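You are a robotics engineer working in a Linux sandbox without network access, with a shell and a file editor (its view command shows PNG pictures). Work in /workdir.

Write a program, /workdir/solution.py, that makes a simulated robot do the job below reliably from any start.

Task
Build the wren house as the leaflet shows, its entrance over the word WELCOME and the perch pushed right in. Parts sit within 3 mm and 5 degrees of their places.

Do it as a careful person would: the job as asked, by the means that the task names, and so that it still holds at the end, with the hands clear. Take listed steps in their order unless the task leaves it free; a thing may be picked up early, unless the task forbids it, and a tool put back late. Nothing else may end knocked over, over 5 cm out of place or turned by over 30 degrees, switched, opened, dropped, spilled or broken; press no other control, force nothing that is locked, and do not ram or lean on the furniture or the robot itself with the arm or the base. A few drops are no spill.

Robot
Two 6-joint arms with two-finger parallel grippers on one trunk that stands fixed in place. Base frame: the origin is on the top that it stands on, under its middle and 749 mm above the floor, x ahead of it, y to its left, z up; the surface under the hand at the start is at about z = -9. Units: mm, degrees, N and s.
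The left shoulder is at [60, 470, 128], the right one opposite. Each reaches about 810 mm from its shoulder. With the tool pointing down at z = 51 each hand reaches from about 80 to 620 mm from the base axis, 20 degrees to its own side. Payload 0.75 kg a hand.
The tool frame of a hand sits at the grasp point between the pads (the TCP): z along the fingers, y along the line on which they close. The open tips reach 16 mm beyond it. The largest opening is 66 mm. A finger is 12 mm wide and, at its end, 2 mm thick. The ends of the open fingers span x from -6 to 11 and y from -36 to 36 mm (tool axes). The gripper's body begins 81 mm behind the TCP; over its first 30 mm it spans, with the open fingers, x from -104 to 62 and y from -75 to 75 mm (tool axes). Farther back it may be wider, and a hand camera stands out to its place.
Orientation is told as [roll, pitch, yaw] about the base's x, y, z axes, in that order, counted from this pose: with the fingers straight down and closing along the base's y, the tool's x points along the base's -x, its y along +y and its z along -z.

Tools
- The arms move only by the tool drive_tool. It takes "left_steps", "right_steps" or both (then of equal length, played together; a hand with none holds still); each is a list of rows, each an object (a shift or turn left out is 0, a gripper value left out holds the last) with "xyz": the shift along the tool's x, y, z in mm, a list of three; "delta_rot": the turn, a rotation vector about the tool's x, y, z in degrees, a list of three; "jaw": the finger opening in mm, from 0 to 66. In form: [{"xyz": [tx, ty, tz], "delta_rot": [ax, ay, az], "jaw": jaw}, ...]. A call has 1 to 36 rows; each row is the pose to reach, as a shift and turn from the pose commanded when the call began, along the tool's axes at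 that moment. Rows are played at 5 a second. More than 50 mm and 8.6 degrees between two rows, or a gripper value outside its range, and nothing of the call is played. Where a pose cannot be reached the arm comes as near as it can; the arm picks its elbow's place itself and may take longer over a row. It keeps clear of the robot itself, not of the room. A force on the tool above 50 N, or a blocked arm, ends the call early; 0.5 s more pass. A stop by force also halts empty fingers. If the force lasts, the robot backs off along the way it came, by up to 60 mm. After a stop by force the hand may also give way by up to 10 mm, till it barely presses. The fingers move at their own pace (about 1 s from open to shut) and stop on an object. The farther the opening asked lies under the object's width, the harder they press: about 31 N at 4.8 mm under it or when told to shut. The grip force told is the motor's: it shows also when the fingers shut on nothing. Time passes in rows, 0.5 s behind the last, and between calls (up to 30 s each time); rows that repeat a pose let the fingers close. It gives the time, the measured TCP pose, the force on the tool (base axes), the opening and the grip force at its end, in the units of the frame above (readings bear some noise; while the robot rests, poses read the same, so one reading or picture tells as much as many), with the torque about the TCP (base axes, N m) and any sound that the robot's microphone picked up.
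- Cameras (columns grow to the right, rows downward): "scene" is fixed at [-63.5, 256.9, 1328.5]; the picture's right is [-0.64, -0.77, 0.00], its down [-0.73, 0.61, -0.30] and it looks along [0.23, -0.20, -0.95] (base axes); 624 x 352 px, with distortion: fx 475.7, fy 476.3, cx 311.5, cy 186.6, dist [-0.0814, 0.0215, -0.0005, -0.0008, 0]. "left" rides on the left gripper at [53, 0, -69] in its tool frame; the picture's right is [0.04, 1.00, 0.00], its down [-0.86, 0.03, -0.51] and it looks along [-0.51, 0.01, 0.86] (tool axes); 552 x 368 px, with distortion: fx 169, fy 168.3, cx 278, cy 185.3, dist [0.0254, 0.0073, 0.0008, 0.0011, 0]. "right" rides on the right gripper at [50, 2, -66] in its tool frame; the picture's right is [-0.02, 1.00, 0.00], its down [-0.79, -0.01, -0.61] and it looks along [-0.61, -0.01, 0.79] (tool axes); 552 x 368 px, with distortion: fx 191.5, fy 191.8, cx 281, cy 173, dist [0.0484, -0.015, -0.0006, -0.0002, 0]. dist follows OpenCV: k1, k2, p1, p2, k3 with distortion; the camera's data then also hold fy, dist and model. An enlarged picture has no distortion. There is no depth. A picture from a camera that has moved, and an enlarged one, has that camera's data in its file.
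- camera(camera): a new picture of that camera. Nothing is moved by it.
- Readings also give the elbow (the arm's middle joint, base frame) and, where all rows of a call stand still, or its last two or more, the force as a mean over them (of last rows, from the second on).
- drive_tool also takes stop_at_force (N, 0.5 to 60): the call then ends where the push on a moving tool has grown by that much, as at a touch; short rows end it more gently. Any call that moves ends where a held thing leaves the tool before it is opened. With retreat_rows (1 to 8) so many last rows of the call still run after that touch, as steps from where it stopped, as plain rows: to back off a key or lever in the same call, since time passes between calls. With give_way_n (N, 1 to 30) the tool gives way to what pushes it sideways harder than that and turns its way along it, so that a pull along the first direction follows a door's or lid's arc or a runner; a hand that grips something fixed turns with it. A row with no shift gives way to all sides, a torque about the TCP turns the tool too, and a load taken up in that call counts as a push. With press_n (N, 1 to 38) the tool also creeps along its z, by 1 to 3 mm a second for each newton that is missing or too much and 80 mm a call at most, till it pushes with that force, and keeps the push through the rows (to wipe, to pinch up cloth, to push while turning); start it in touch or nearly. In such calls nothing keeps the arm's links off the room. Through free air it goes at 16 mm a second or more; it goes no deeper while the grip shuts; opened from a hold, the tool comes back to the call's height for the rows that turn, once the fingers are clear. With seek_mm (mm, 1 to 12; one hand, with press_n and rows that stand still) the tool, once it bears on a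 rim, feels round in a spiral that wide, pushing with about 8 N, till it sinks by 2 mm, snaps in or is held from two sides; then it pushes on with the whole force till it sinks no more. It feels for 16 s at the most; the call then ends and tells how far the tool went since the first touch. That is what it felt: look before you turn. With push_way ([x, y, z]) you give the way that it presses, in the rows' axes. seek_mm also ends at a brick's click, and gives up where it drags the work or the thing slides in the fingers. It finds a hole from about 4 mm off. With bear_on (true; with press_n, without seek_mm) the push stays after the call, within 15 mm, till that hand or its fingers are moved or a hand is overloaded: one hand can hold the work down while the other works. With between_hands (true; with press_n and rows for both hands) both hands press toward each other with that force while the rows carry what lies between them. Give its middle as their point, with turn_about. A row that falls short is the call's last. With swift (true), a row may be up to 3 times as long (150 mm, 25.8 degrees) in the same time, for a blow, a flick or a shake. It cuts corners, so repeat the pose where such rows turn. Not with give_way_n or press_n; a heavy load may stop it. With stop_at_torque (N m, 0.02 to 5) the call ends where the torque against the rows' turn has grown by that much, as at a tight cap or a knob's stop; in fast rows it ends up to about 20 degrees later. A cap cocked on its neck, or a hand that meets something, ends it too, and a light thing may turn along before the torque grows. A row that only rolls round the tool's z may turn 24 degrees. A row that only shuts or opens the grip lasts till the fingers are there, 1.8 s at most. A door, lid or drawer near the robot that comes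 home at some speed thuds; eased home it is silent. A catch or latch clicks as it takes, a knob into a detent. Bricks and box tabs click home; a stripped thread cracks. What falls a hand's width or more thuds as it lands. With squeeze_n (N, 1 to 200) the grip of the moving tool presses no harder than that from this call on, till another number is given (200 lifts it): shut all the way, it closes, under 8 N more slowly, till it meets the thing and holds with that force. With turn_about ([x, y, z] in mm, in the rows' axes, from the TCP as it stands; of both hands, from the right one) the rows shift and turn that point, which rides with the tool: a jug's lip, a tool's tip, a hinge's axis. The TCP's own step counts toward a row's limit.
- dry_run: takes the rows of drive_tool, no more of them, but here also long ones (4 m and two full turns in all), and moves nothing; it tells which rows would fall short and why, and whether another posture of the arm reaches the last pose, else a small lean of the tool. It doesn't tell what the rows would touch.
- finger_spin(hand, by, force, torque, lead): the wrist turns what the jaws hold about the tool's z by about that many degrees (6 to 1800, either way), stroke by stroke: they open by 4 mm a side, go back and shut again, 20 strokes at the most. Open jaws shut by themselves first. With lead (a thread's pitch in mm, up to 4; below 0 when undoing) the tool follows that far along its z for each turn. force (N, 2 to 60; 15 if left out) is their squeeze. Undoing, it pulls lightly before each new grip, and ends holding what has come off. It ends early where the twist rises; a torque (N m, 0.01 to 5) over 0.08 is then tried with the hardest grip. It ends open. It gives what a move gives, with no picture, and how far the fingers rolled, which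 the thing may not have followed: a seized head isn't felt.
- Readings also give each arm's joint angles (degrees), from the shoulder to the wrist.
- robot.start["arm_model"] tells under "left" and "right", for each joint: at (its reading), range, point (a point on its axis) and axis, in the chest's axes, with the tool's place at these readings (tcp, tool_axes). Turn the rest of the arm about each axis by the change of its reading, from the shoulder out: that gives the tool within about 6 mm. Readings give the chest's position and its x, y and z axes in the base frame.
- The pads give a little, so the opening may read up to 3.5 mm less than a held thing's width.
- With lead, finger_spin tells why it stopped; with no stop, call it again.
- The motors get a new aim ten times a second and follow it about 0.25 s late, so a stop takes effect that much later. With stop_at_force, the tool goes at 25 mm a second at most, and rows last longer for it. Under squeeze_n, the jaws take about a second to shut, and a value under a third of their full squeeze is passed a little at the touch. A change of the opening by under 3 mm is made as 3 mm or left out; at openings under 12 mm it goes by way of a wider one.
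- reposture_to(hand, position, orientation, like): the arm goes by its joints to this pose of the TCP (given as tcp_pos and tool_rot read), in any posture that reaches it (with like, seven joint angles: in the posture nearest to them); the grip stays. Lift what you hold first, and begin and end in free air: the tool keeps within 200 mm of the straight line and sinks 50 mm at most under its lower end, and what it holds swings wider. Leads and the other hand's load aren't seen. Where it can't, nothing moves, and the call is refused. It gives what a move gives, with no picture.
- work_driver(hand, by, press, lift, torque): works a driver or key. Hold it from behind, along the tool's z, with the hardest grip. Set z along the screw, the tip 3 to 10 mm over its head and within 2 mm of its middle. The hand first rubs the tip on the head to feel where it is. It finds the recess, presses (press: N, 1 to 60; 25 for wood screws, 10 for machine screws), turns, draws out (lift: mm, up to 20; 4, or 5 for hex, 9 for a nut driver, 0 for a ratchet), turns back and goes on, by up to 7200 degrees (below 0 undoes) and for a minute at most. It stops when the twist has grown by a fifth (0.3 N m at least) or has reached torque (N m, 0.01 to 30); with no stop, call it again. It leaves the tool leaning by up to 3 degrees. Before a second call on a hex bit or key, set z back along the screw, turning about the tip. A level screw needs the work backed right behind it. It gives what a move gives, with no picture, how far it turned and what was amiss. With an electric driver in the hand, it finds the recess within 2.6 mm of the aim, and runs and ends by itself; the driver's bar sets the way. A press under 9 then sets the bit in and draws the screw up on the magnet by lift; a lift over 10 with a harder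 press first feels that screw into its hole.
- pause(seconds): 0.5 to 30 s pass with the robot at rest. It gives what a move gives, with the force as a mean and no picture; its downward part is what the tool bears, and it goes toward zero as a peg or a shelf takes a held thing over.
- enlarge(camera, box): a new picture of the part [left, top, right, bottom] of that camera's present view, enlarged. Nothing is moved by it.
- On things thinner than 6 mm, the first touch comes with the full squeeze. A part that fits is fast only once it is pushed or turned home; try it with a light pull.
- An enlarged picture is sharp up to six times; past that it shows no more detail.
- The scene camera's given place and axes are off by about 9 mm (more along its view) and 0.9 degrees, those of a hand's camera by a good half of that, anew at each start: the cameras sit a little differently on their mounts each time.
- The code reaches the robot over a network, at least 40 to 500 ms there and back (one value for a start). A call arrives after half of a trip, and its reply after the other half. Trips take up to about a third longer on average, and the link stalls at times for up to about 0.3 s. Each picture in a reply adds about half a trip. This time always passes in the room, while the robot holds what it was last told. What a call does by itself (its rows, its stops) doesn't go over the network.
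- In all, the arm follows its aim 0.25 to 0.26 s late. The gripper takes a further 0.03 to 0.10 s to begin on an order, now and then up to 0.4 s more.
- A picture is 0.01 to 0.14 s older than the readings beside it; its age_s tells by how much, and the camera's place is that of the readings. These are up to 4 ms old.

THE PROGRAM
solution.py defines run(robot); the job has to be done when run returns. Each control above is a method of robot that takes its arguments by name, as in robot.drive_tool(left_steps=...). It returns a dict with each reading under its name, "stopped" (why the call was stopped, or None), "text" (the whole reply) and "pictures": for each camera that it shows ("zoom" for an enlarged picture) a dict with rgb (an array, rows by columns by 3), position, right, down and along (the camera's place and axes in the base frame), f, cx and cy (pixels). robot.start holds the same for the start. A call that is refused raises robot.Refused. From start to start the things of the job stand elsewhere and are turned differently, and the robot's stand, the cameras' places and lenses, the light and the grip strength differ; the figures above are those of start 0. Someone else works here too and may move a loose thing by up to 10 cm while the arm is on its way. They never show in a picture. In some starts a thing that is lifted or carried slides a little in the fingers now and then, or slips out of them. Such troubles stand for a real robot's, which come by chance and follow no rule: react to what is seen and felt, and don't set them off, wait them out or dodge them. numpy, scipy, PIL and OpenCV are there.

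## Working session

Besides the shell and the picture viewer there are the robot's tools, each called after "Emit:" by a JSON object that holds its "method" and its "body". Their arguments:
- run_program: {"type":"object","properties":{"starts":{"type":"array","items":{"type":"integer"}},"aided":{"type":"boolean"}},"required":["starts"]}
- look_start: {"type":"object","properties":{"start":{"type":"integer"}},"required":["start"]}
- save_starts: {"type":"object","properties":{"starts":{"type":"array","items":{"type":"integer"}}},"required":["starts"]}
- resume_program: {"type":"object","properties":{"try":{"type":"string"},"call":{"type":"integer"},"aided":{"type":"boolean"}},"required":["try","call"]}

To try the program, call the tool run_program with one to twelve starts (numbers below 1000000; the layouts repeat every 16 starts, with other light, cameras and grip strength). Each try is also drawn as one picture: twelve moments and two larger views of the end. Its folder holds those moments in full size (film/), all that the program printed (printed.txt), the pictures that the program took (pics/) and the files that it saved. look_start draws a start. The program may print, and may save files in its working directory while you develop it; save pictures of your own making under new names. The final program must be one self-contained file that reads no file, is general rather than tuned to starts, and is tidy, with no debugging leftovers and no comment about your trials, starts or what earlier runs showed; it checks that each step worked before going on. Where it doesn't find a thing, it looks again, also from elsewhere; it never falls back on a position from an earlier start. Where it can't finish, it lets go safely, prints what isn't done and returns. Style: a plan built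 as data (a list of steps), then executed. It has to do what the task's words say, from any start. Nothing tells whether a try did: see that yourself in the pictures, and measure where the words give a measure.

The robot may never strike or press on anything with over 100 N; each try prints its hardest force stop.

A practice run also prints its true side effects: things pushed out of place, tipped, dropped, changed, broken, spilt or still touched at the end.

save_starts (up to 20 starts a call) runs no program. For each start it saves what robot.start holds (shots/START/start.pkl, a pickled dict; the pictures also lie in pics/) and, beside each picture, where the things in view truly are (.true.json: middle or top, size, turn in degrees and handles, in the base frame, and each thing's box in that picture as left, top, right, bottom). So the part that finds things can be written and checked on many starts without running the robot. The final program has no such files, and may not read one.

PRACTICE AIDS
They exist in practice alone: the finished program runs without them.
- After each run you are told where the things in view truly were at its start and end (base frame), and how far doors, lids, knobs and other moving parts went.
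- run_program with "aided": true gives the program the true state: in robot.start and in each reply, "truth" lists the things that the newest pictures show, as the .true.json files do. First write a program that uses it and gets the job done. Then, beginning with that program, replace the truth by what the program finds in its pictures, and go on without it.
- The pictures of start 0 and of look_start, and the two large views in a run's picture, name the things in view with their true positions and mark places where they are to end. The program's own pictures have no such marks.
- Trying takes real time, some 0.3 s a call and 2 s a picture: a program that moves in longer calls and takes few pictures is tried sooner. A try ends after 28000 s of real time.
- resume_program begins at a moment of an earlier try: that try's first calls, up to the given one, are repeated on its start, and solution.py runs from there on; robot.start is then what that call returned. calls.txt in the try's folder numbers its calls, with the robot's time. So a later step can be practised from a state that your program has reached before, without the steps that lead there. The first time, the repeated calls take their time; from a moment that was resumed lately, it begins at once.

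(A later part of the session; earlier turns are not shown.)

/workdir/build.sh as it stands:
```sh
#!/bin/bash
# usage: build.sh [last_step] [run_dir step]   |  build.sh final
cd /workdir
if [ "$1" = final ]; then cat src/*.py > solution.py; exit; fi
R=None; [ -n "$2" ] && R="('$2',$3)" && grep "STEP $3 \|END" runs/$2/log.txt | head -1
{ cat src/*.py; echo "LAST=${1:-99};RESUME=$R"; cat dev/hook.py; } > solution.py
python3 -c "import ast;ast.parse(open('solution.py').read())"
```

```bash
cd /workdir && cat src/h_job.py; cat dev/hook.py
```

```text
# ---------------------------------------------------------------- the plan

@dataclass(eq=False)
class Seat:
    """Where a part goes, and how. Lengths are those of the kit at its nominal size."""
    kind: str
    place: np.ndarray                   # its pose when home, in the floor's frame
    hosts: tuple                        # the parts that take it, besides the floor
    lips: list                          # the points of it that go in first
    knobs: list                         # where to press to get each of these home
    gates: tuple = ((PEG_HEIGHT, 0),)   # the edges that the lips pass: how far before home, and how far aside to keep
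    short: float = 0.                   # it is let go this far before home, where the fingers would be in the way
    sense: int = -1                     # which way along its own z it goes in
    tight: bool = False                 # it takes a firm push, with the other hand behind the house


Step = namedtuple("Step", "title action seat")
GABLES = ("plain gable", "entrance gable")


def gable_seat(kind, end):
    return Seat(kind, shift(y=MIDDLE + end * HALF_SPAN) @ turn(z=90 + 90 * end), (), [(-30, 0, 0), (30, 0, 0)],
                [(0, 0, 112)] * 2, ((FLOOR_PEG_HEIGHT, 0),))


def board_seat(side, height):
    return Seat("board", shift(54 * side, MIDDLE, height) @ turn(z=-90 * side), GABLES, [(-51, 0, 0), (51, 0, 0)],
                [(-20, 0, 40), (20, 0, 40)], ((94 - height, 0.9), (86.4 - height, -0.4)), 0 if height else 10)


def slat_seat(side, distance, short):
    return Seat("slat", shift(y=MIDDLE) @ on_slope(side, distance), GABLES, [(0, -HALF_SPAN, 0), (0, HALF_SPAN, 0)],
                [(0, -38, 9), (0, 38, 9)], short=short)


BEAM_SEAT = Seat("beam", shift(0, MIDDLE, 107) @ turn(z=90), GABLES, [(-56.5, 0, 5), (56.5, 0, 5)],
                 [(-45, 0, 30), (45, 0, 30)], ((10.9, 0), (5, 0)))
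POT_SEAT = Seat("pot", shift(0, MIDDLE, 137), ("beam",), [(0, 0, 0)], [(0, 9, 36)])
PERCH_SEAT = Seat("perch", shift(0, MIDDLE - HALF_SPAN - 8, PERCH_HEIGHT) @ turn(x=-90), ("entrance gable",),
                  [(0, 0, TENON)], [(0, 0, -42)], ((TENON, 0),), sense=1, tight=True)

PLAN = [
    Step("find the parts", "survey", None),
    Step("lay the floor within reach of both hands", "lay_floor", None),
    Step("plain gable onto the back pegs", "fit", gable_seat("plain gable", 1)),
    Step("entrance gable onto the pegs over WELCOME", "fit", gable_seat("entrance gable", -1)),
    Step("first lower side board", "fit", board_seat(1, 0)),
    Step("second lower side board", "fit", board_seat(-1, 0)),
    Step("first upper side board", "fit", board_seat(-1, 40)),
    Step("second upper side board", "fit", board_seat(1, 40)),
    Step("ridge beam", "fit", BEAM_SEAT),
    Step("first lower roof slat", "fit", slat_seat(1, LOWER_PEG, 0)),
    Step("second lower roof slat", "fit", slat_seat(-1, LOWER_PEG, 0)),
    Step("first upper roof slat", "fit", slat_seat(-1, UPPER_PEG, 6)),
    Step("second upper roof slat", "fit", slat_seat(1, UPPER_PEG, 6)),
    Step("chimney pot", "fit", POT_SEAT),
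    Step("perch, pushed right in", "fit", PERCH_SEAT),
]

# How a part is held: spots for the fingertips, the axes across and into it, its thickness there, the tool's
# leans (best first), and the turns about its middle that leave it the same.
Hold = namedtuple("Hold", "spots across down thickness leans twins")
LEANS, HALF_TURNS = (0, 10, -10, 20, -20, 30, -30, 40, -40), [rot(), rot(z=180), rot(x=180), rot(y=180)]
ANY_TURN = [rot(z=angle) for angle in range(0, 360, 30)]
GABLE_HOLD = Hold([(0, 0, 98)], (0, 1, 0), (0, 0, -1), 16, LEANS, [rot()])
HOLDS = {"plain gable": GABLE_HOLD, "entrance gable": GABLE_HOLD,
         "board": Hold([(x, 0, 28) for x in (0, 9, -9, 18, -18)], (0, 1, 0), (0, 0, -1), 10, LEANS, HALF_TURNS),
         "beam": Hold([(0, 0, 16)], (0, 1, 0), (0, 0, -1), 14, LEANS, HALF_TURNS[:2]),
         "slat": Hold([(0, y, 3) for y in (0, 12, -12)], (1, 0, 0), (0, 0, -1), 40, LEANS, HALF_TURNS),
         "pot": Hold([(0, 0, 16)], (0, 1, 0), (0, 0, -1), 23, LEANS, ANY_TURN),
         "perch": Hold([(0, 1, -26)], (1, 0, 0), (0, 1, 0), 12, (45, -45, 35, -35, 55, -55), ANY_TURN)}
Grasp = namedtuple("Grasp", "cost pilot part twin grip jaw seat_twin")

# Views of the first survey for the left hand: the spot looked at, the slant of the view and the roll about it.
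SURVEY = [((300, 250), (0.3, -0.1), 20), ((420, 260), (0, -0.35), 90), ((430, 260), (-0.25, 0), 165),
          ((290, 260), (-0.3, -0.2), 130), ((430, 260), (0.5, 0), -10), ((370, 260), (0, 0.35), -85),
          ((230, 60), (0.1, -0.3), -20), ((380, 0), (0.45, -0.3), 30), ((370, 0), (0, -0.45), 100)]
SURVEY_BOX = (138, 20, 414, 204)

NUDGED = np.array([1., 1., 0.05, 0.02, 0.02, 0.6])          # how a thing on the work top may have moved
GRIPPED = np.array([1.5, 0.7, 1.5, 1.5, 3., 1.5])           # how well a part's place in the fingers is known
SEATED = np.array([0.3, 0.3, 0.3, 0.3, 0.3, 0.3])           # the play of a part in its seat


class Builder:
    """Carries out the steps of the plan."""

    def __init__(self, robot):
        self.world = World(robot)
        self.left, self.right = self.pilots = [Pilot(self.world, hand) for hand in self.world.hands]
        self.floor, self.free_ground, self.grasp, self.fitted = None, None, None, {}

    def other(self, pilot):
        return self.right if pilot is self.left else self.left

    def sized(self, T):
        return pose(T[:3, 3] * self.world.scale(), T[:3, :3])

    def twins(self, kind):
        middle = SHAPES[kind].middle * self.world.scale()
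        return [pose(middle, R) @ pose(-middle) for R in HOLDS[kind].twins]

    # ---- finding things

    def park(self, pilot):
        pilot.travel(hand_pose((290, 500 * pilot.arm.sign, 230), (0, 0, 0)))

    def tour(self):
        pictures = []
        self.park(self.right)
        for pilot in self.pilots:
            mirror = np.array([1, pilot.arm.sign, 1])
            for spot, slant, roll in SURVEY:
                pilot.travel(pilot.viewpoint(mirror * (*spot, 20), mirror * (*slant, -1), 300, roll * pilot.arm.sign))
                pictures += [pilot.picture(), pilot.picture(box=SURVEY_BOX)]
            self.park(pilot)
        return pictures

    def survey(self, _):
        world, pictures = self.world, self.tour()
        if not world.parts:
            calibrate(world.belief, pictures[::2])
            for hand in world.hands:
                hand.cast = colour_cast([picture for picture in pictures[::2] if picture.hand is hand])
        take_stock(world, pictures)
        missing = Counter(["floor"] + [step.seat.kind for step in PLAN if step.seat]) - Counter(p.kind for p in world.parts)
        if missing:
            raise Trouble("not found: " + ", ".join(missing))
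        self.floor = next(part for part in world.parts if part.kind == "floor")
        world.table = self.floor.pose()[2, 3] - FLOOR_THICKNESS * world.scale()
        chart = Chart(pictures)
        world.fixtures += leaflet(chart, self.floor.pose()[:3, 3], world.table)
        self.free_ground = free_ground(chart, self.floor.solid(), world.table)

    def look(self, pilots, points, loose=()):
        """Takes a picture with each pilot and updates the belief; loose pairs parts with how far they may be off."""
        pictures = [pilot.picture(points) for pilot in pilots]
        for part, sigmas in loose:
            part.loosen(sigmas)
        return defaultdict(float, self.world.see(pictures, [part for part, _ in loose]))

    def station(self, pilot, target, directions, distances, avoid=()):
        """Brings a camera to the first of these views that it can take with room to spare."""
        obstacles = pilot.obstacles() + list(avoid)
        for direction, distance in product(directions, distances):
            poses = [pilot.viewpoint(target, direction, distance, roll) for roll in range(0, 360, 20)]
            for T in sorted(poses, key=lambda T: pilot.length(pilot.arm.q, pilot.hand.joints_for(T))):
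                q = pilot.hand.joints_for(T)
                if pilot.arm.room(q) > 4 and pilot.clearance(q, obstacles) >= pilot.MARGIN:
                    return pilot.travel(T)
        raise Trouble(f"the {pilot.arm.side} hand finds no place to look from")

    def look_round(self, pilot, spot, slants, distance):
        pictures = []
        for slant in slants:
            with suppress(Trouble):
                self.station(pilot, spot, [(*slant, -1)], (distance, distance + 50))
                pictures += [pilot.picture(), pilot.picture(box=SURVEY_BOX)]
        return pictures

    def refind(self, part):
        """Looks for a part that isn't where it was believed: first nearby, then everywhere."""
        world, spot = self.world, np.r_[part.solid().middle[:2], 20]
        pilot = self.left if spot[1] > 0 else self.right
        _, _, _, rests, heights = next(row for row in STOCK if part.kind in row[1])
        pictures = self.look_round(pilot, spot, [(0.35, 0), (0, 0.35), (-0.35, 0), (0, -0.35)], 290)
        for everywhere in (False, True):
            pictures += self.tour() if everywhere else []
            found = pictures and find_again(world, pictures, part, rests, heights)
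            if found:
                return
        raise Trouble(f"the {part.kind} is lost")

    # ---- taking things

    def grips(self, kind):
        hold = HOLDS[kind]
        for (k, spot), lean, flip in product(enumerate(hold.spots), hold.leans, (1, -1)):
            across = flip * np.array(hold.across)
            tips = self.sized(pose(spot, np.c_[np.cross(across, hold.down), across, hold.down]))
            yield 0.1 * abs(abs(lean) - hold.leans[0]) + 0.8 * ((k + 1) // 2), tips @ turn(y=lean) @ pose(-FINGERTIP)

    def awkwardness(self, pilot, tools, jaw, obstacles):
        """A price for joints near their limits and for tight places, at these tool poses."""
        joints = [pilot.hand.joints_for(T) for T in tools]
        room = min(map(pilot.arm.room, joints))
        if room < 0:
            return np.inf
        solids = [pilot.hand.solids(q, jaw) for q in joints]
        fingers = min(least_gap(s[:2], obstacles, 8.) for s in solids)
        body = min(least_gap(s[2:], obstacles, 16.) for s in solids)
        body = min([body] + [s[2].outward(PALM.hull)[:, 2].min() - self.world.table - RACK_HEIGHT for s in solids])
        strain = 0.25 * max(16 - room, 0) + 0.07 * max(60 - min(q[2] for q in joints), 0)
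        return strain + 3 * max(2.5 - fingers, 0) + 0.3 * (8 - fingers) + 0.15 * (16 - body + max(8 - body, 0) ** 2)

    def grasps(self, pilot, parts, seat):
        thickness, goal = HOLDS[seat.kind].thickness * self.world.scale(), self.floor.pose() @ self.sized(seat.place)
        backs = (seat.short + 1, seat.gates[0][0] / 2 + seat.short, seat.gates[0][0] + 25)
        house = pilot.obstacles(other_arm=False)
        around = {part: pilot.obstacles([part], other_arm=False) for part in parts}
        best = np.inf
        for cost, grip in sorted(self.grips(seat.kind), key=lambda g: g[0]):
            if cost > best:
                return
            fitting, seat_twin = min(((self.awkwardness(pilot, [goal @ shift(z=-seat.sense * back) @ twin @ grip for back in backs],
                                                        thickness + 8, house) + 10 * (1 + (goal @ twin @ grip)[2, 2]), twin)
                                      for twin in self.twins(seat.kind) if (goal @ twin @ grip)[2, 2] < 0), key=lambda f: f[0])
            for part, twin, spare in product(parts, self.twins(seat.kind), (20, 12, 7)):
                tool = part.pose() @ twin @ grip
                if abs(tool[2, 1]) < 0.25 and tool[2, 2] < -0.5 and cost + fitting + 20 / spare < best:
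                    taking = self.awkwardness(pilot, [moved(tool, UP * up) for up in (0, 25, 60)], thickness + spare, around[part])
                    total = cost + fitting + taking + 20 / spare
                    best = min(best, total)
                    yield Grasp(total, pilot, part, twin, grip, thickness + spare, seat_twin)

    def choose(self, seat):
        parts = [part for part in self.world.parts if part.kind == seat.kind and part.bearer is None]
        grasps = [grasp for pilot in self.pilots for grasp in self.grasps(pilot, parts, seat) if grasp.cost < 40]
        if not grasps:
            raise Trouble(f"no hand can take the {seat.kind} to its place")
        return min(grasps, key=lambda grasp: grasp.cost)

    def take(self, pilot, part, grip, jaw, thickness):
        """Shuts a hand on a part, having seen at each stage that it is still there."""
        pilot.travel(moved(part.pose() @ grip, UP * 55))
        pilot.arm.grip(max(jaw, 40))
        for up, doubt in ((55, 4), (27, 1), (0, 1)):
            if self.look([pilot], part.solid().outward(part.shape.hull), [(part, NUDGED * doubt)])[part] < 0.4:
                pilot.slide(moved(pilot.hand.pose(), UP * (60 - up)))
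                self.refind(part)
                raise Trouble(f"the {part.kind} had been moved")
            if up == 55:
                pilot.arm.grip(jaw)
                pilot.slide(moved(part.pose() @ grip, UP * 27))
            elif up:
                pilot.approach(moved(part.pose() @ grip, UP * up), FINGERTIP, UP, 0.3 + (jaw - thickness) / 25)
                pilot.advance(part.pose() @ grip, FINGERTIP, 3)
        pilot.arm.relax()
        pilot.arm.grip(0)
        if not -4 < pilot.arm.width - thickness < 2.5:
            pilot.arm.grip(jaw)
            pilot.slide(moved(pilot.hand.pose(), UP * 60))
            self.refind(part)
            raise Trouble(f"the fingers missed the {part.kind}")
        held = inv(pilot.hand.pose()) @ part.pose()
        error = delta(pose(FINGERTIP), held @ grip @ pose(FINGERTIP)) * (1, 0, 1, 0, 1, 0)
        part.put(pilot.hand, nudge(pose(FINGERTIP), error) @ pose(-FINGERTIP) @ inv(grip), GRIPPED, pose(FINGERTIP))
        for neighbour in self.world.parts:
            if neighbour.bearer is None:
                neighbour.loosen(2 * NUDGED)

    # ---- the floor

    def floor_site(self):
        def cost(T):
            cells = ((apply(T, self.floor.shape.skin * self.world.scale()) - origin)[:, :2] / Chart.STEP).astype(int)
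            room = min(self.free_ground[cells[:, 0], cells[:, 1]].min(), 20)
            return 0.15 * abs(T[0, 3] - 255) + 0.1 * abs(T[1, 3]) + 0.2 * abs(heading(T)) - room

        origin, z = plan_grid(Chart.STEP, 0)[0, 0], self.world.table + FLOOR_THICKNESS * self.world.scale()
        return min((pose((x, y, z), rot(z=angle)) for x in range(225, 340, 10) for y in range(-90, 91, 5)
                    for angle in range(-9, 10, 3)), key=cost)

    def peg_grasps(self, site):
        for pilot, (x, y), flip in product(self.pilots, FLOOR_PEGS, (1, -1)):
            across = flip * unit((x, y, 0))
            grip = self.sized(pose((x, y, 1.5), np.c_[np.cross(across, -UP), across, -UP])) @ pose(-FINGERTIP)
            tools = [moved(T @ grip, UP * up) for T in (self.floor.pose(), site) for up in (0, 60)]
< truncated lines 271-279 >
...], [(0, -watcher.arm.sign, -0.8)], (330, 380))
        self.take(pilot, floor, grasp.grip, grasp.jaw, 2 * PEG_RADIUS)
        pilot.slide(moved(pilot.hand.pose(), UP * 40))
        self.look(self.pilots, floor.solid().outward(floor.shape.hull), [(floor, GRIPPED)])
        pilot.travel(moved(site @ inv(floor.local()), UP * 35), 20)
        self.look(self.pilots, floor.solid().outward(floor.shape.hull), [(floor, GRIPPED)])
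        pilot.slide(site @ inv(floor.local()), 6)
        pilot.advance(site @ inv(floor.local()), FINGERTIP, 1)
        pilot.arm.relax()
        pilot.arm.grip(grasp.jaw)
        floor.put(None, site, RESTING)
        pilot.slide(moved(pilot.hand.pose(), UP * 60))
        shown = self.look(self.pilots, floor.solid().outward(floor.shape.hull), [(floor, NUDGED)])[floor]
        if shown < 0.4:
            self.refind(floor)
        if (np.array(apart(floor.pose(), site)) > (15, 8)).any():
            raise Trouble("the floor didn't come to lie where it should")

    # ---- fitting parts

    def goal(self, seat, back=0., aside=0.):
        """A part's pose so far before home; it follows the play of the parts that take it."""
        T = self.floor.pose() @ self.sized(seat.place @ shift(z=-seat.sense * back))
        hosts = [(part.pose(), self.floor.pose() @ self.sized(s.place)) for s, part in self.fitted.items() if s.kind in seat.hosts]
        if hosts:
            lips = apply(T, np.array(seat.lips) * self.world.scale())
            nearest = [min(hosts, key=lambda host: np.linalg.norm(host[0][:3, 3] - lip)) for lip in lips]
            there = np.array([apply(seen @ inv(meant), lip) for (seen, meant), lip in zip(nearest, lips)])
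            spin = np.degrees(np.cross(unit(lips[-1] - lips[0]), unit(there[-1] - there[0])))
            T = nudge(T, np.r_[(there - lips).mean(0), spin])
        return T @ shift(y=aside)

    def lips(self, part, seat):
        """Where the points that go in first are against home, in the seat's axes; z counts backward."""
        points = np.array(seat.lips) * self.world.scale()
        return (apply(inv(self.goal(seat)) @ part.pose(), points) - points) * (1, 1, -seat.sense)

    def to_go(self, part, seat):
        return self.lips(part, seat)[:, 2].max() / self.world.scale()

    def watch(self, part, seat, slip=0.3, shove=1.):
        """Looks with both hands at a part and its seat."""
        points = np.vstack([part.solid().outward(part.shape.hull),
                            apply(self.goal(seat, seat.gates[0][0]), np.array(seat.lips)[:, None] + box(-25, 25, -25, 25, -20, 20)).reshape(-1, 3)])
        for other in self.fitted.values():
            other.loosen(SEATED * 0.25 * shove)
        shown = self.look(self.pilots, points, [(self.floor, NUDGED * shove), (part, GRIPPED * slip)])
        if shown[part] < 0.35:
            raise Trouble(f"the {part.kind} doesn't show where it should")

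    def post_watcher(self, pilot, seat, tools):
        """Brings the other hand to where it sees the seat and is out of the way of the tool at these poses."""
        watcher, side = self.other(pilot), np.sign(seat.place[0, 3] + 0.1)
        directions = [(-side * slant, -watcher.arm.sign, -0.5) for slant in (0.25, 0, -0.25)]
        if seat.tight:
            directions = [(x, y, z) for z in (-0.8, -1.3, -2) for y in (0.4, 0.2, 0) for x in (1, -1)] + directions
        self.station(watcher, apply(self.goal(seat, seat.gates[0][0]), np.mean(seat.lips, 0)), directions @ self.floor.pose()[:3, :3].T,
                     (230, 270, 320), [solid for T in tools for solid in pilot.hand.solids(pilot.joints(T), 40)])

    def poke(self, pilots, T, leans, jaw, but):
        """The hand and tool pose that best put the fingertips on T's origin, coming along its z."""
        def cost(option):
            pilot, tool = option
            tools = [moved(tool, -T[:3, 2] * back) for back in (0, 25)]
            return self.awkwardness(pilot, tools, jaw, obstacles) - 10 * tool[:3, 2] @ T[:3, 2]

        obstacles = pilots[0].obstacles(but, other_arm=False)
        return min(((pilot, T @ turn(z=roll) @ turn(y=lean) @ pose(-FINGERTIP)) for pilot in pilots
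                    for roll in range(0, 360, 90) for lean in leans), key=cost)

    def back_up(self, backer):
        """Sets a hand's fingertips against the back of the house, opposite the perch."""
        wall = self.floor.pose() @ self.sized(shift(0, MIDDLE + HALF_SPAN + 8, PERCH_HEIGHT) @ turn(x=90))
        _, tool = self.poke([backer], wall @ shift(z=-4), (35, -35, 45, -45, 55, -55), 50, [])
        backer.travel(moved(tool, -wall[:3, 2] * 25))
        backer.arm.grip(50)
        backer.slide(tool, 4)

    def enter(self, pilot, part, seat, offset):
        """Lines a part up before its gates, with an offset, and takes it through them; tells whether it went."""
        def tool(back, aside):
            return self.goal(seat, back, aside) @ pose(offset) @ inv(part.local())

        (first, aside), axes = seat.gates[0], self.goal(seat)[:3, :3]
        lip = apply(part.local(), np.mean(seat.lips, 0) * self.world.scale())
        for _ in range(4):
            before = pilot.arm.aim
            pilot.approach(tool(first + 4, aside), lip, -seat.sense * axes[:, 2], 0.4, axes[:, 1])
            if pilot.arm.aim is before:
                break
            self.watch(part, seat, 0.15)
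        for back, aside in seat.gates:
            if self.to_go(part, seat) > back - 2.5:
                pilot.advance(tool(back - 4.5, aside), lip)
                self.watch(part, seat, 0.5, 2.)
            if seat.tight or self.to_go(part, seat) > back - 2 and np.ptp(self.lips(part, seat)[:, 2]) < 2.5:
                self.urge(pilot, tool(back - 5, aside), seat, 1)
                self.watch(part, seat, 0.5, 2.)
            if self.to_go(part, seat) > back - 2:
                return False
        return True

    def urge(self, pilot, tool, seat, effort):
        """Presses a held part on toward a pose of the tool."""
        axes = self.goal(seat)[:3, :3]
        if seat.tight:
            backer, force = self.other(pilot).arm, axes[:, 2] * seat.sense * (3 + 5 * effort)
            pilot.arm.lean(pilot.joints(tool), force)
            backer.lean(backer.q, -0.7 * force)
        else:
            pilot.press(moved(tool, axes[:, 2] * seat.sense * 2 * effort), axes, min(effort, 2))

    def insert(self, pilot, part, seat):
        """Takes a held part into its seat."""
        first, aside = seat.gates[0]
        self.post_watcher(pilot, seat, [self.goal(seat, back) @ inv(part.local()) for back in (0, first + 25)])
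        pilot.travel(self.goal(seat, first + 22) @ inv(part.local()), 30)
        self.watch(part, seat, 1.)
        offset = np.zeros(3)
        for tries in range(8):
            pilot.slide(self.goal(seat, first + 10, aside) @ inv(part.local()), 6)
            self.watch(part, seat, 0.3, 1. + bool(tries))
            if seat.tight and not tries:
                self.back_up(self.other(pilot))
                self.watch(part, seat, 0.1, 2.)
            if self.enter(pilot, part, seat, offset):
                break
            sunk = -self.lips(part, seat)[:, 2] @ (seat.lips - np.mean(seat.lips, 0))
            offset = 0.15 * tries * rot(z=137.5 * tries)[1] + (seat.kind == "board") * np.clip(sunk / 200, -0.6, 0.6)
        else:
            pilot.slide(self.goal(seat, first + 22) @ inv(part.local()), 6)
            raise Trouble(f"the {part.kind} won't go in")
        for effort in range(8 if seat.tight else 3):
            if self.to_go(part, seat) < seat.short * 1.3 + (0.5 if seat.tight else 1.2) or np.ptp(self.lips(part, seat)[:, 2]) > 10:
                break
            self.urge(pilot, self.goal(seat, seat.short - 1) @ inv(part.local()), seat, effort)
            self.watch(part, seat, 0.5, 2.)

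    def let_go(self, pilot, part, seat):
        if seat.tight:
            pilot.arm.relax()
            self.other(pilot).arm.relax()
        pilot.arm.relax()
        pilot.arm.grip(pilot.arm.width + 8)
        self.fitted[seat], self.grasp, left = part, None, max(self.to_go(part, seat), 0)
        part.put(self.floor, inv(self.floor.pose()) @ self.goal(seat, left / 3), SEATED * (1, 1, 1 + 1.5 * left, 1 + left / 2, 1 + left / 2, 1),
                 self.sized(seat.place))
        pilot.slide(moved(pilot.hand.pose(), -seat.sense * self.goal(seat)[:3, 2] * 40))

    def tamp(self, part, seat, effort):
        """Presses with shut fingers on the end of a part that isn't home."""
        knob = self.sized(pose(seat.knobs[self.lips(part, seat)[:, 2].argmax()], rot(x=90 - 90 * seat.sense)))
        pilot, tool = self.poke(self.pilots, self.goal(seat) @ knob, HOLDS[seat.kind].leans, 0, [part])
        back = -seat.sense * self.goal(seat)[:3, 2]
        start = moved(tool, back * (self.to_go(part, seat) + 30))
        self.post_watcher(pilot, seat, [tool, start])
        if seat.tight:
            self.back_up(self.other(pilot))
        pilot.travel(start)
        pilot.arm.grip(0)
        pilot.slide(moved(tool, back * (self.to_go(part, seat) + 5)), 6)
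        self.urge(pilot, moved(tool, -back), seat, effort * (1 + 2 * seat.tight))
        pilot.slide(start)
        pilot.arm.grip(40)

    def fit(self, seat):
        if seat not in self.fitted:
            if not self.grasp:
                grasp = self.choose(seat)
                self.take(grasp.pilot, grasp.part, grasp.twin @ grasp.grip, grasp.jaw, HOLDS[seat.kind].thickness * self.world.scale())
                grasp.part.put(grasp.pilot.hand, grasp.part.local() @ grasp.twin @ inv(grasp.seat_twin), GRIPPED, pose(FINGERTIP))
                self.grasp = grasp
                grasp.pilot.slide(moved(grasp.pilot.hand.pose(), UP * 45))
            self.insert(self.grasp.pilot, self.grasp.part, seat)
            self.let_go(self.grasp.pilot, self.grasp.part, seat)
        part = self.fitted[seat]
        for effort in range(4):
            self.watch(part, seat, 0.3 + 0.7 * bool(effort), 2.)
            if self.to_go(part, seat) < 1.3:
                return
            self.tamp(part, seat, effort)
        raise Trouble(f"the {part.kind} won't go home")


def run(robot):
    builder = Builder(robot)


# ======== development hook ========
import pickle,time,io,os,traceback,sys
cv2.setNumThreads(1)
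np.set_printoptions(suppress=True,linewidth=200,precision=1)
class Dev: calls=0;t=0;b=None;seat=None;n=0;step=0;log=None;save=True
def note(*a): print(f'{Dev.calls}|{Dev.t:.0f}s',*a,file=Dev.log,flush=True)
class Rec:
    def __init__(s,robot):
        s.r=robot;s.start=robot.start;s.Refused=robot.Refused;s.f=open('rec.pkl','wb');pickle.dump(dict(robot.start),s.f)
    def __getattr__(s,name):
        def call(**kw):
            try: r=getattr(s.r,name)(**kw)
            except s.Refused as e: note('REFUSED',name,str(e)[:200]);raise
            if name=='reposture_to' and r['t']-Dev.t>4: note('slow hop',r['t']-Dev.t)
            Dev.calls+=1;Dev.t=r.get('t',Dev.t);pickle.dump((name,kw,{k:v for k,v in r.items() if k!='pictures'}),s.f);s.f.flush()
            if r.get('stopped'): note('STOPPED',r['stopped'])
            for l in r['text'].splitlines():
                if 'sound' in l.lower() or 'heard' in l.lower(): note('SOUND',l[:150])
            return r
        return call
def named():
    d={'c'+k:v for k,v in globals().items() if isinstance(v,type) and v.__module__==Builder.__module__}
    d.update({'s'+k:v for k,v in SHAPES.items()},TR=TRUNK,LE=LEAFLET);d.update({'p%d'%k:s.seat for k,s in enumerate(PLAN) if s.seat});return d
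def dump(b,f):
    ids={id(v):k for k,v in named().items()};ids[id(Dev.b.world.robot)]='robot'
    p=pickle.Pickler(open(f,'wb'));p.persistent_id=lambda o:ids.get(id(o));p.dump((b,Dev.calls,Dev.n))
def load(f,robot):
    d=named();d['robot']=robot;u=pickle.Unpickler(open(f,'rb'));u.persistent_load=lambda k:d[k];return u.load()
def draw_over(w,pic):
    im=pic.rgb.copy()
    for o in w.outlines([pic],w.parts):
        o.search(3)
        for u,h in zip(o.uv,o.hits()): cv2.circle(im,tuple(np.round(u*16).astype(int)),9,(0,255,255) if h>.5 else (255,0,255),-1,cv2.LINE_AA,4)
    return cv2.resize(im,(552,372))
def wrap_method(cls,name,after):
    f=getattr(cls,name,None)
    if f is None: return
    def g(*a,**k):
        r=f(*a,**k);after(r,*a,**k);return r
    setattr(cls,name,g)
def after_see(r,w,pictures,loose=(),*a,**k):
    Dev.n+=1;s=' '.join(f'{p.kind[:5]}={r.get(p,0):.2f}' for p in loose)
    for p in loose:
        if p.bearer is not None and Dev.seat and p.kind==Dev.seat.kind:
            s+=' lips '+' '.join(map(str,Dev.b.lips(p,Dev.seat)))+' ang '+str(rotvec(inv(Dev.b.goal(Dev.seat))@p.pose()))+' d'+str(w.belief.mean[p.slots])
        else: s+=' @'+str(np.r_[p.pose()[:3,3],heading(p.pose())])
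    note('see',Dev.n,' '.join(s.split()).replace('[ ','['))
    if len(pictures)<=2 and Dev.save:
        im=np.hstack([draw_over(w,p) for p in pictures]);cv2.putText(im,str(Dev.n),(4,16),0,.55,(255,255,0),2)
        cv2.imwrite(f'v{Dev.n:03d}.jpg',im[...,::-1],[1,92])
wrap_method(World,'see',after_see)
Picture.__getstate__=lambda s:{**{k:v for k,v in s.__dict__.items() if k not in('smooth','rgb')},'png':cv2.imencode('.png',s.rgb,[cv2.IMWRITE_PNG_COMPRESSION,1])[1]}
def _set(s,d):
    s.__dict__.update(d);s.rgb=cv2.imdecode(s.__dict__.pop('png'),1);s.smooth=cv2.GaussianBlur(s.rgb.astype(np.float32),(0,0),0.8)
Picture.__setstate__=_set
_see=World.see
def see_saved(w,pictures,*a,**k):
    if Dev.save: dump((Dev.b,pictures,a,k,Dev.seat),f's{Dev.n+1:03d}.pkl')
    return _see(w,pictures,*a,**k)
World.see=see_saved
wrap_method(Builder,'choose',lambda g,b,*a:note('grasp',g.pilot.arm.side,round(g.cost,1),'jaw',round(g.jaw),'tip',apply(g.grip,FINGERTIP),'z',g.grip[:3,2],'q',g.pilot.hand.joints_for(b.goal(Dev.seat)@g.seat_twin@g.grip).round()))
wrap_method(Arm,'grip',lambda r,a,j:j==0 and note('grip',a.width))
wrap_method(Builder,'enter',lambda r,*a:r or note('enter',r))
wrap_method(Builder,'tamp',lambda r,*a:note('tamp'))
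wrap_method(Builder,'urge',lambda r,*a:a[-1] and note('urge',a[-1]))
def run(robot):
    Dev.log=open('log.txt','w');robot=Rec(robot);first=0;t0=time.time()
    if RESUME:
        first=RESUME[1];b,Dev.calls,Dev.n=load(f'/workdir/runs/{RESUME[0]}/state{first}.pkl',robot)
    else: b=Builder(robot)
    Dev.b=b
    for k,step in list(enumerate(PLAN))[first:LAST]:
        Dev.seat=step.seat;dump(b,f'state{k}.pkl');note('STEP',k,step.title,f'real {time.time()-t0:.0f} cpu {time.process_time():.0f}')
        for tries in range(3):
            try: getattr(b,step.action)(step.seat);break
            except Trouble as e:
                note('TROUBLE',e);print('step',k,e)
                if any(p.load() for p in b.pilots): return
            except Exception: note(traceback.format_exc());print(traceback.format_exc()[-600:]);return
        else: return
    dump(b,f'state{k+1}.pkl');note('END')
```

```bash
cd /workdir && cat src/d_vision.py src/e_world.py; sed -n 268,282p src/h_job.py; ./build.sh
```

```text
# ---------------------------------------------------------------- pictures

# Paints by their hue, which is log(red / green) and log(green / blue): middle and spread.
HUES = [(WOOD, (0.19, 0.31), (0.09, 0.11)), (RED, (0.68, 0.14), (0.22, 0.19)), (RED, (0.58, 0.40), (0.11, 0.2)),
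        (WHITE, (0.01, 0.09), (0.05, 0.065)), (GREEN, (-0.3, 0.23), (0.11, 0.11)),
        (YELLOW, (0.18, 0.95), (0.09, 0.28)), (TABLE, (-0.16, -0.08), (0.05, 0.07))]


def hue(colours):
    return -np.diff(np.log(colours + 10.), axis=-1)


def paint_odds(hues):
    odds = np.full(hues.shape[:-1] + (METAL + 1,), 1e-9)
    for paint, middle, spread in HUES:
        odds[..., paint] += (1 + (((hues - middle) / spread) ** 2).sum(-1) / 8) ** -5 / np.sqrt(np.prod(spread))
    return odds


HUE_STEPS = np.arange(-1., 1.6, 0.01)
PAINT_ODDS = paint_odds(np.stack(np.meshgrid(HUE_STEPS, HUE_STEPS, indexing="ij"), -1))
PAINT_SHARES = (PAINT_ODDS / PAINT_ODDS.sum(-1, keepdims=True)).astype(np.float32)
PAINT_SHARES[..., WOOD] += PAINT_SHARES[..., YELLOW] + PAINT_SHARES[..., RED] * np.clip(6.5 - 10 * HUE_STEPS, 0, 1)[:, None]
PAINT_SHARES[..., DOWEL] = PAINT_SHARES[..., WOOD]


class Picture:
    """One picture with its lens data; frame is the camera's pose (right, down, along) as the robot tells it."""

    def __init__(self, data, hand=None, other=None):
        self.rgb = np.ascontiguousarray(data["rgb"][..., :3])
        self.size = np.array(self.rgb.shape[1::-1])
        self.f = np.array([data["f"], data.get("fy", data["f"])], float)
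        self.centre = np.array([data["cx"], data["cy"]], float) - 0.5
        self.dist = np.array(data.get("dist", np.zeros(5)), float)
        u, _, vt = np.linalg.svd(np.c_[data["right"], data["down"], data["along"]])
        self.frame = pose(data["position"], u @ vt)
        self.hand = hand
        if hand:
            self.q, self.width = hand.arm.ik(self.frame @ inv(hand.arm.told_mount)), hand.arm.width
            self.other_arm = other.arm.q, other.arm.width
        self.smooth = cv2.GaussianBlur(self.rgb.astype(np.float32), (0, 0), 0.8)

    def camera(self):
        return self.hand.camera(self.q)

    def project(self, points):
        """Pixels of points given in the camera's axes."""
        xy = points[..., :2] / np.maximum(points[..., 2:], 1.)
        if self.dist.any():
            k1, k2, p1, p2, k3 = self.dist
            x, y = np.moveaxis(np.clip(xy, -3, 3), -1, 0)
            r2 = np.minimum(x * x + y * y, 4.)
            xy = xy * (1 + r2 * (k1 + r2 * (k2 + r2 * k3)))[..., None] + np.stack(
                [2 * p1 * x * y + p2 * (r2 + 2 * x * x), p1 * (r2 + 2 * y * y) + 2 * p2 * x * y], -1)
        return xy * self.f + self.centre

    def shows(self, points, border=3):
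        uv = self.project(points)
        return (points[..., 2] > 15) & np.all((uv > border) & (uv < self.size - 1 - border), -1)

    def may_show(self, solid):
        x, y, z = apply(inv(self.camera()), solid.middle)
        low, high = -self.centre / self.f, (self.size - self.centre) / self.f
        beyond = np.r_[(low * z - (x, y)) / np.hypot(1, low), ((x, y) - high * z) / np.hypot(1, high)]
        return beyond.max() < solid.radius

    def likeness(self, colours, paints):
        cells = np.clip((hue(colours) - self.hand.cast + 1.005) * 100, 0, len(HUE_STEPS) - 1).astype(int)
        return PAINT_SHARES[cells[..., 0], cells[..., 1], paints]

    def sample(self, image, uv):
        flat = uv.reshape(-1, uv.shape[-2], 2).astype(np.float32)
        values = cv2.remap(image, flat, None, cv2.INTER_LINEAR, borderMode=cv2.BORDER_REPLICATE)
        return values.reshape(uv.shape[:-1] + image.shape[2:])

    def fingers(self):
        """Mask of the camera's own fingers."""
        mask = np.zeros(self.rgb.shape[:2], np.uint8)
        for side, shape in FINGERS.items():
            points = apply(inv(self.hand.lens()) @ shift(y=side * self.width / 2), shape.points)
            uv = self.project(points[points[:, 2] > 3])
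            cv2.fillConvexPoly(mask, cv2.convexHull(uv.astype(np.int32)), 1)
        return cv2.dilate(mask, np.ones((int(self.f[0] / 20),) * 2))


# ---------------------------------------------------------------- what is where

def twists(origin, axes=np.eye(3)):
    """The motion (about the base origin) of a mm along and a degree about each of three axes through a point."""
    spin = np.radians(axes)
    return np.block([[axes, np.cross(origin, spin.T).T], [np.zeros((3, 3)), spin]])


class Belief:
    """A Kalman filter over everything that isn't known exactly."""

    def __init__(self):
        self.mean, self.cov = np.zeros(0), np.zeros((0, 0))

    def add(self, sigmas):
        slots = len(self.mean) + np.arange(len(sigmas))
        self.mean, self.cov = np.pad(self.mean, (0, len(sigmas))), np.pad(self.cov, (0, len(sigmas)))
        self.loosen(slots, sigmas)
        return slots

    def loosen(self, slots, sigmas, keep=1.):
        self.mean[slots] *= keep
        self.cov[slots] *= keep
        self.cov[:, slots] *= keep
        spread = np.diag(sigmas) if np.ndim(sigmas) == 1 else sigmas
        self.cov[np.ix_(slots, slots)] += spread @ spread.T

    def columns(self, slots, block):
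        full = np.zeros((len(block), len(self.mean)))
        full[:, slots] = block
        return full

    def posterior(self, H):
        cov = np.linalg.solve(np.eye(len(H)) + self.cov @ H, self.cov)
        return (cov + cov.T) / 2

    def step(self, prior, H, g):
        """One Gauss-Newton step on normal equations that were set up at the present mean."""
        self.mean = prior + self.posterior(H) @ (g + H @ (self.mean - prior))


class Hand:
    """Where an arm's tool and camera truly are: the readings, corrected by what the pictures have shown."""

    PLAY = np.array([0.6, 0.6, 0.6, 0.15, 0.15, 0.15])

    def __init__(self, belief, arm):
        self.belief, self.arm = belief, arm
        self.base = belief.add([3., 3., 3., 0.3, 0.3, 0.3])
        self.joints = belief.add([0.4, 0.6, 0.8, 3.5, 3.5, 3.5])
        self.play = belief.add(self.PLAY)
        self.mount = belief.add([3.5, 3.5, 4., 0.4, 0.4, 0.4])
        self.seen_at, self.cast = arm.q, np.zeros(2)

    def stand(self):
        return nudge(pose(self.arm.shoulder), self.belief.mean[self.base]) @ pose(-self.arm.shoulder)

    def links(self, q):
        stand = self.stand()
        return [stand @ T for T in self.arm.links(q + self.belief.mean[self.joints])]

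    def pose(self, q=None):
        return nudge(self.links(self.arm.q if q is None else q)[-1], self.belief.mean[self.play])

    def joints_for(self, T):
        play = self.belief.mean[self.play]
        return self.arm.ik(inv(self.stand()) @ nudge(T, -play)) - self.belief.mean[self.joints]

    def motions(self, q=None):
        links = self.links(self.arm.q if q is None else q)
        joints = [twists(T[:3, 3], T[:3, :3])[:, k] for T, k in zip(links, (5, 4, 4, 5, 4, 5))]
        block = np.c_[twists(self.arm.shoulder), np.transpose(joints), twists(links[-1][:3, 3])]
        return self.belief.columns(np.r_[self.base, self.joints, self.play], block)

    def lens(self):
        return nudge(self.arm.told_mount, self.belief.mean[self.mount])

    def camera(self, q=None):
        return self.pose(q) @ self.lens()

    def camera_motions(self, q):
        return self.motions(q) + self.belief.columns(self.mount, twists(self.camera(q)[:3, 3], self.pose(q)[:3, :3]))

    def fingers(self, q, width):
        return [Solid(shape, self.pose(q) @ shift(y=side * width / 2)) for side, shape in FINGERS.items()]

    def solids(self, q, width):
        return self.fingers(q, width) + [Solid(PALM, self.pose(q)), Solid(FOREARM, self.links(q)[2])]

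    def arrive(self, q):
        """What the correction leaves unexplained changes with the posture."""
        mm, degrees = apart(self.arm.fk(self.seen_at), self.arm.fk(q))
        way = (mm + 2 * degrees) / 120.
        keep = np.exp(-way ** 2 - 0.3 * way)
        self.belief.loosen(self.play, self.PLAY * np.sqrt(1 - keep ** 2), keep)
        self.seen_at = q


class Solid:
    """A shape at a place."""

    def __init__(self, shape, T, scale=1.):
        self.shape, self.T, self.scale = shape, T, scale
        self.middle, self.radius = self.outward(shape.middle), shape.radius * scale

    def outward(self, points):
        return apply(self.T, points * self.scale)

    def inward(self, points):
        return apply(inv(self.T), points) / self.scale

    def hides(self, eye, points):
        eye = self.inward(eye)
        rays = self.inward(points) - eye
        lengths = np.linalg.norm(rays, axis=1)
        rays, towards = unit(rays), self.shape.middle - eye
        near = np.flatnonzero(towards @ towards - (rays @ towards) ** 2 < self.shape.radius ** 2)
        hidden = np.zeros(len(points), bool)
        if len(near):
            planes, starts = self.shape.planes, self.shape.starts
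            slopes = rays[near] @ planes[:, :3].T + 1e-12
            cuts = -(planes[:, :3] @ eye + planes[:, 3] + 0.03) / slopes
            enter = np.maximum.reduceat(np.where(slopes < 0, cuts, 0), starts, 1)
            leave = np.minimum.reduceat(np.where(slopes > 0, cuts, 1e9), starts, 1)
            hidden[near] = ((enter < leave) & (enter < lengths[near, None] - 0.2)).any(1)
        return hidden

    def gaps(self, points, limit):
        """At least how far each point is from the solid, up to the limit."""
        local, gaps = self.inward(points), np.full(len(points), float(limit))
        near = (abs(local - self.shape.middle) < self.shape.half + limit).all(1)
        if near.any():
            heights = local[near] @ self.shape.planes[:, :3].T + self.shape.planes[:, 3]
            gaps[near] = np.minimum(np.maximum.reduceat(heights, self.shape.starts, 1).min(1) * self.scale, limit)
        return gaps

    def overlaps(self, other):
        return any((a.gaps(b.outward(b.shape.core), 1) < 0).mean() > 0.15 for a, b in ((self, other), (other, self)))


RESTING = np.array([4., 4., 4., 0.3, 0.3, 3.])     # how well a part is known that has just been spotted


class Part:
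    """A part of the kit. Its bearer is a hand, the house's floor, or None for the work top."""

    def __init__(self, world, kind):
        self.world, self.belief, self.kind = world, world.belief, kind
        self.slots = self.belief.add(np.ones(6))
        self.put(None, pose(), np.ones(6))

    @property
    def shape(self):
        return SHAPES[self.kind]

    def put(self, bearer, T, sigmas, pivot=None):
        """Believes the part at T, give or take sigmas along and about the pivot's axes; both in the bearer's frame."""
        self.bearer = bearer
        self.pivot = pose(T[:3, 3]) if pivot is None else pivot
        self.rest = inv(self.pivot) @ T
        self.belief.loosen(self.slots, sigmas, 0.)

    def loosen(self, sigmas):
        self.belief.loosen(self.slots, sigmas)

    def local(self):
        return self.pivot @ nudge(pose(), self.belief.mean[self.slots]) @ self.rest

    def pose(self):
        return self.bearer.pose() @ self.local() if self.bearer else self.local()

    def motions(self):
        T = (self.bearer.pose() if self.bearer else pose()) @ self.pivot @ pose(self.belief.mean[self.slots[:3]])
        own = self.belief.columns(self.slots, twists(T[:3, 3], T[:3, :3]))
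        return own + self.bearer.motions() if self.bearer else own

    def between_rails(self):
        racked = self.kind in WALLS and self.bearer is None and self.local()[2, 2] > 0.9
        return racked & (self.shape.points[:, 2] < RAIL_HEIGHT)

    def solid(self):
        return Solid(self.shape, self.pose(), self.world.scale())


class Outline:
    """The edges of a part that a picture ought to show, and the edges that it does show near them."""

    SPACING, MOST = 5., 260
    QUIRKS = np.array([0.08, 0.08, 0.08, 0.06, 0.06, 0.06, 0.15, 0.5])     # errors that all its points share

    def __init__(self, picture, part, screens):
        self.picture, self.part = picture, part
        shape, solid, camera = part.shape, part.solid(), picture.camera()
        M = inv(camera) @ solid.T
        view = unit(solid.inward(camera[:3, 3]) - shape.points)
        a, b = (view * shape.n1).sum(1), (view * shape.n2).sum(1)
        keep = np.flatnonzero(((a * b < 0) | shape.sharp & (np.minimum(a, b) > 0.08)) & ~part.between_rails())
        seen = apply(M, shape.points[keep] * solid.scale)
        along = picture.project(seen + shape.STEP * shape.tangents[keep] @ M[:3, :3].T) - picture.project(seen)
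        length = np.linalg.norm(along, axis=1) * picture.shows(seen, 5)
        chosen = shape.rank[keep] < length / max(self.SPACING, length.sum() / self.MOST)
        keep, seen, along = keep[chosen], seen[chosen], along[chosen]
        for screen in screens:
            chosen = ~screen.hides(camera[:3, 3], apply(camera, seen))
            keep, seen, along = keep[chosen], seen[chosen], along[chosen]
        self.points, self.paints, self.rim = shape.points[keep], shape.paints[keep], (a * b)[keep] < 0
        self.uv, self.along = picture.project(seen), unit(along)
        self.across = self.along[:, ::-1] * (-1, 1)
        out = shape.n1[keep] + shape.n2[keep]
        self.across *= np.where(((picture.project(seen + 0.2 * out @ M[:3, :3].T) - self.uv) * self.across).sum(1) < 0, -1, 1)[:, None]
        side = unit(np.cross(view[keep], shape.tangents[keep]))
        lean = (side * out).sum(1)
        bevel = shape.bevel * (self.paints == shape.paint)
        self.points = self.points - side * (bevel * np.where(self.rim, lean - np.sign(lean), 0.3 * lean))[:, None]
        self.trust = np.where(self.rim, 1., 1 / (1 + 2 * bevel))

    def __len__(self):
        return len(self.points)

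    def linearize(self):
        """How far each point has moved across its edge, and how that changes with the part's motion, size and bulge."""
        picture, solid, camera = self.picture, self.part.solid(), self.picture.camera()
        places = solid.outward(self.points)
        seen = apply(inv(camera), places)
        uv = picture.project(seen)
        slope = np.stack([((picture.project(seen + 0.01 * axis) - uv) * self.across).sum(1) * 100 for axis in camera[:3, :3]], 1)
        centre = places.mean(0)
        self.drift = ((uv - self.uv) * self.across).sum(1)
        self.J = np.c_[slope, np.radians(np.cross(places - centre, slope)),
                       (slope * (places - solid.T[:3, 3])).sum(1) / 100, self.rim]
        motions = self.part.motions() - picture.hand.camera_motions(picture.q)
        self.chain = np.vstack([np.linalg.solve(twists(centre), motions), self.part.belief.columns(self.part.world.size, [[1.], [0.]])])

    def search(self, reach):
        """Finds the steps in colour within reach (pixels) of each point."""
        picture, self.reach = self.picture, reach
        offsets = np.arange(-reach - 4, reach + 5)
        line = self.uv[:, None] + offsets[None, :, None] * self.across[:, None]
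        strips = [picture.sample(picture.smooth, line + k * self.along[:, None]) for k in (-2.2, -0.7, 0.7, 2.2)]
        colour, sideways = sum(strips) / 4, (strips[3] - strips[0])[:, 4:-4] / 2.2
        rise = np.linalg.norm(colour[:, 4:-2] - colour[:, 2:-4], axis=-1)
        before, here, after = rise[:, :-2], rise[:, 1:-1], rise[:, 2:]
        self.offsets = offsets[4:-4] + np.clip(0.5 * (before - after) / np.minimum(before - 2 * here + after, -1e-6), -0.5, 0.5)
        clear = (here - np.linalg.norm(sideways, axis=-1) - 1.) / (colour[:, 4:-4].mean(-1) + 40)
        inner, outer = (picture.likeness(c, self.paints[:, None]) for c in (colour[:, 1:-7], colour[:, 7:-1]))
        fitting = np.where(self.rim[:, None], inner * (1 - 0.5 * outer), 0.6 * np.maximum(inner, outer))
        self.evidence = ((here > before) & (here >= after)) * np.clip(clear / 0.1, 0, 1) * (0.25 + 0.75 * fitting)

    def match(self, tolerance):
        """The miss to the likeliest edge at each point, and that edge's weight."""
        miss = self.offsets - self.drift[:, None]
        weight = self.evidence / (1 + (miss / tolerance) ** 2) ** 2
        best = weight.argmax(1)[:, None]
        return np.take_along_axis(miss, best, 1)[:, 0], np.take_along_axis(weight, best, 1)[:, 0]

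    def equations(self, tolerance, slack):
        miss, weight = self.match(tolerance)
        weighed = self.J.T * weight * self.trust / (0.5 * tolerance) ** 2
        H, g = weighed @ self.J, weighed @ miss
        doubt = np.linalg.inv(np.eye(8) + H * (self.QUIRKS + np.pad(slack, (0, 2))) ** 2)
        return self.chain.T @ doubt @ H @ self.chain, self.chain.T @ doubt @ g

    def hits(self, tolerance=1.5):
        return (((abs(self.offsets - self.drift[:, None]) < tolerance) * self.evidence).max(1) / 0.5).clip(0, 1)


class World:
    """The hands and the parts, kept in step with the pictures."""

    def __init__(self, robot):
        self.robot, self.belief = robot, Belief()
        self.left, self.right = self.hands = [Hand(self.belief, Arm(robot, side)) for side in ("left", "right")]
        self.size = self.belief.add([5.])
        self.parts, self.probe, self.table = [], Part(self, "pot"), -5.
        self.fixtures = [Solid(TRUNK, pose())]

    def scale(self):
        return 1 + self.belief.mean[self.size[0]] / 100

    def other(self, hand):
        return self.right if hand is self.left else self.left

    def outlines(self, pictures, parts):
        solids, outlines = [part.solid() for part in dict.fromkeys(self.parts + parts)], []
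        for picture in pictures:
            screens = picture.hand.fingers(picture.q, picture.width) + solids
            screens += self.other(picture.hand).solids(*picture.other_arm)
            outlines += [Outline(picture, part, screens) for part in parts if picture.may_show(part.solid())]
        outlines = [outline for outline in outlines if len(outline) >= 6]
        for outline in outlines:
            outline.linearize()
        return outlines

    def spread(self, outline, cov):
        """By how many pixels the outline may be off."""
        return np.sqrt(np.percentile(((outline.J @ (outline.chain @ cov @ outline.chain.T)) * outline.J).sum(1), 90) + 1e-9)

    def align(self, pictures, part):
        """Searches the whole range in which a part (with all it bears) may lie for the place where its edges show."""
        belief, random = self.belief, np.random.default_rng(0)
        family = [part] + [p for p in self.parts if p.bearer is part]
        slots = np.r_[part.slots, self.size]
        root = np.linalg.cholesky(belief.cov[np.ix_(slots, slots)] + 1e-6 * np.eye(7))
        start = belief.mean[slots].copy()
        for width in (1.3, 0.4):
            outlines = self.outlines(pictures, family)
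            if not outlines:
                return
            J = np.vstack([o.J @ o.chain[:, slots] for o in outlines]) @ root
            reach = int(np.clip(2.5 * width * np.percentile(np.linalg.norm(J, axis=1), 90), 5, 70))
            for outline in outlines:
                outline.search(reach)
            evidence = np.pad(np.vstack([o.evidence for o in outlines]), ((0, 0), (20, 20))).astype(np.float32)
            stride = 1 + len(J) // 600
            J, evidence = J[::stride], evidence[::stride]
            gone = np.linalg.solve(root, belief.mean[slots] - start)
            best = np.zeros((1, 7))
            for blur in np.geomspace(max(reach / 7, 1.5), 1., 8):
                jitter = width * 7 * blur / reach * (1 if len(best) == 1 else 0.3)
                guesses = np.vstack([best, best[random.integers(len(best), size=700)] + random.normal(0, jitter, (700, 7))])
                soft = np.max([np.roll(evidence, k, 1) * np.exp(-0.5 * (k / blur) ** 2) for k in range(-int(2 * blur), int(2 * blur) + 1)], 0)
                columns = np.clip(np.rint(J @ guesses.T) + reach + 20, 0, soft.shape[1] - 1).astype(int)
                scores = np.take_along_axis(soft, columns, 1).sum(0) - 0.002 * len(J) * ((guesses + gone) ** 2).sum(1)
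                best = guesses[np.argsort(-scores)[:25]]
            belief.mean[slots] += root @ best[0]

    def see(self, pictures, loose=(), parts=None):
        """Fits the belief to pictures; tells for each part which share of its edges shows."""
        belief = self.belief
        for picture in pictures:
            picture.hand.arrive(picture.q)
        roaming = any(abs(picture.q - picture.hand.seen_at).max() > 1 for picture in pictures)
        prior = belief.mean.copy()
        for part in loose:
            self.align(pictures, part)
        cov = belief.cov.copy()
        for part in loose:
            cov[part.slots] = cov[:, part.slots] = 0
        for last in (False, True):
            outlines = self.outlines(pictures, self.parts if parts is None else parts)
            spreads = [1.5 if last else np.clip(1.5 * self.spread(o, cov), 2.5, 10) for o in outlines]
            for outline, spread in zip(outlines, spreads):
                outline.search(int(2 * (spread + roaming) + 1))
            for progress in (0., 1.) if last else (0., 0.3, 0.6, 0.9):
                H, g = np.zeros_like(cov), np.zeros_like(prior)
                for outline, spread in zip(outlines, spreads):
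                    more = outline.equations(spread ** (1 - progress) * 1.2 ** progress + roaming, Hand.PLAY * roaming)
                    H, g = H + more[0], g + more[1]
                belief.step(prior, H, g)
                for outline in outlines:
                    outline.linearize()
        belief.cov = belief.posterior(H)
        hits = {o.part: np.concatenate([p.hits() for p in outlines if p.part is o.part]) for o in outlines}
        return {part: found.sum() / (len(found) + 5) for part, found in hits.items()}
            across = flip * unit((x, y, 0))
            grip = self.sized(pose((x, y, 1.5), np.c_[np.cross(across, -UP), across, -UP])) @ pose(-FINGERTIP)
            tools = [moved(T @ grip, UP * up) for T in (self.floor.pose(), site) for up in (0, 60)]
            cost = self.awkwardness(pilot, tools, 24, pilot.obstacles([self.floor], other_arm=False)) + 0.2 * np.hypot(x, y)
            cost += pilot.length(pilot.hand.joints_for(tools[0]), pilot.hand.joints_for(tools[2])) / 200
            yield Grasp(cost, pilot, self.floor, pose(), grip, 24, pose())

    def lay_floor(self, _):
        floor, site = self.floor, self.floor_site()
        grasp = min(self.peg_grasps(site), key=lambda grasp: grasp.cost)
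        pilot, watcher = grasp.pilot, self.other(grasp.pilot)
        self.station(watcher, site[:3, 3], [(0, -watcher.arm.sign, -0.8)], (330, 380))
        self.take(pilot, floor, grasp.grip, grasp.jaw, 2 * PEG_RADIUS)
        pilot.slide(moved(pilot.hand.pose(), UP * 40))
        self.look(self.pilots, floor.solid().outward(floor.shape.hull), [(floor, GRIPPED)])
```

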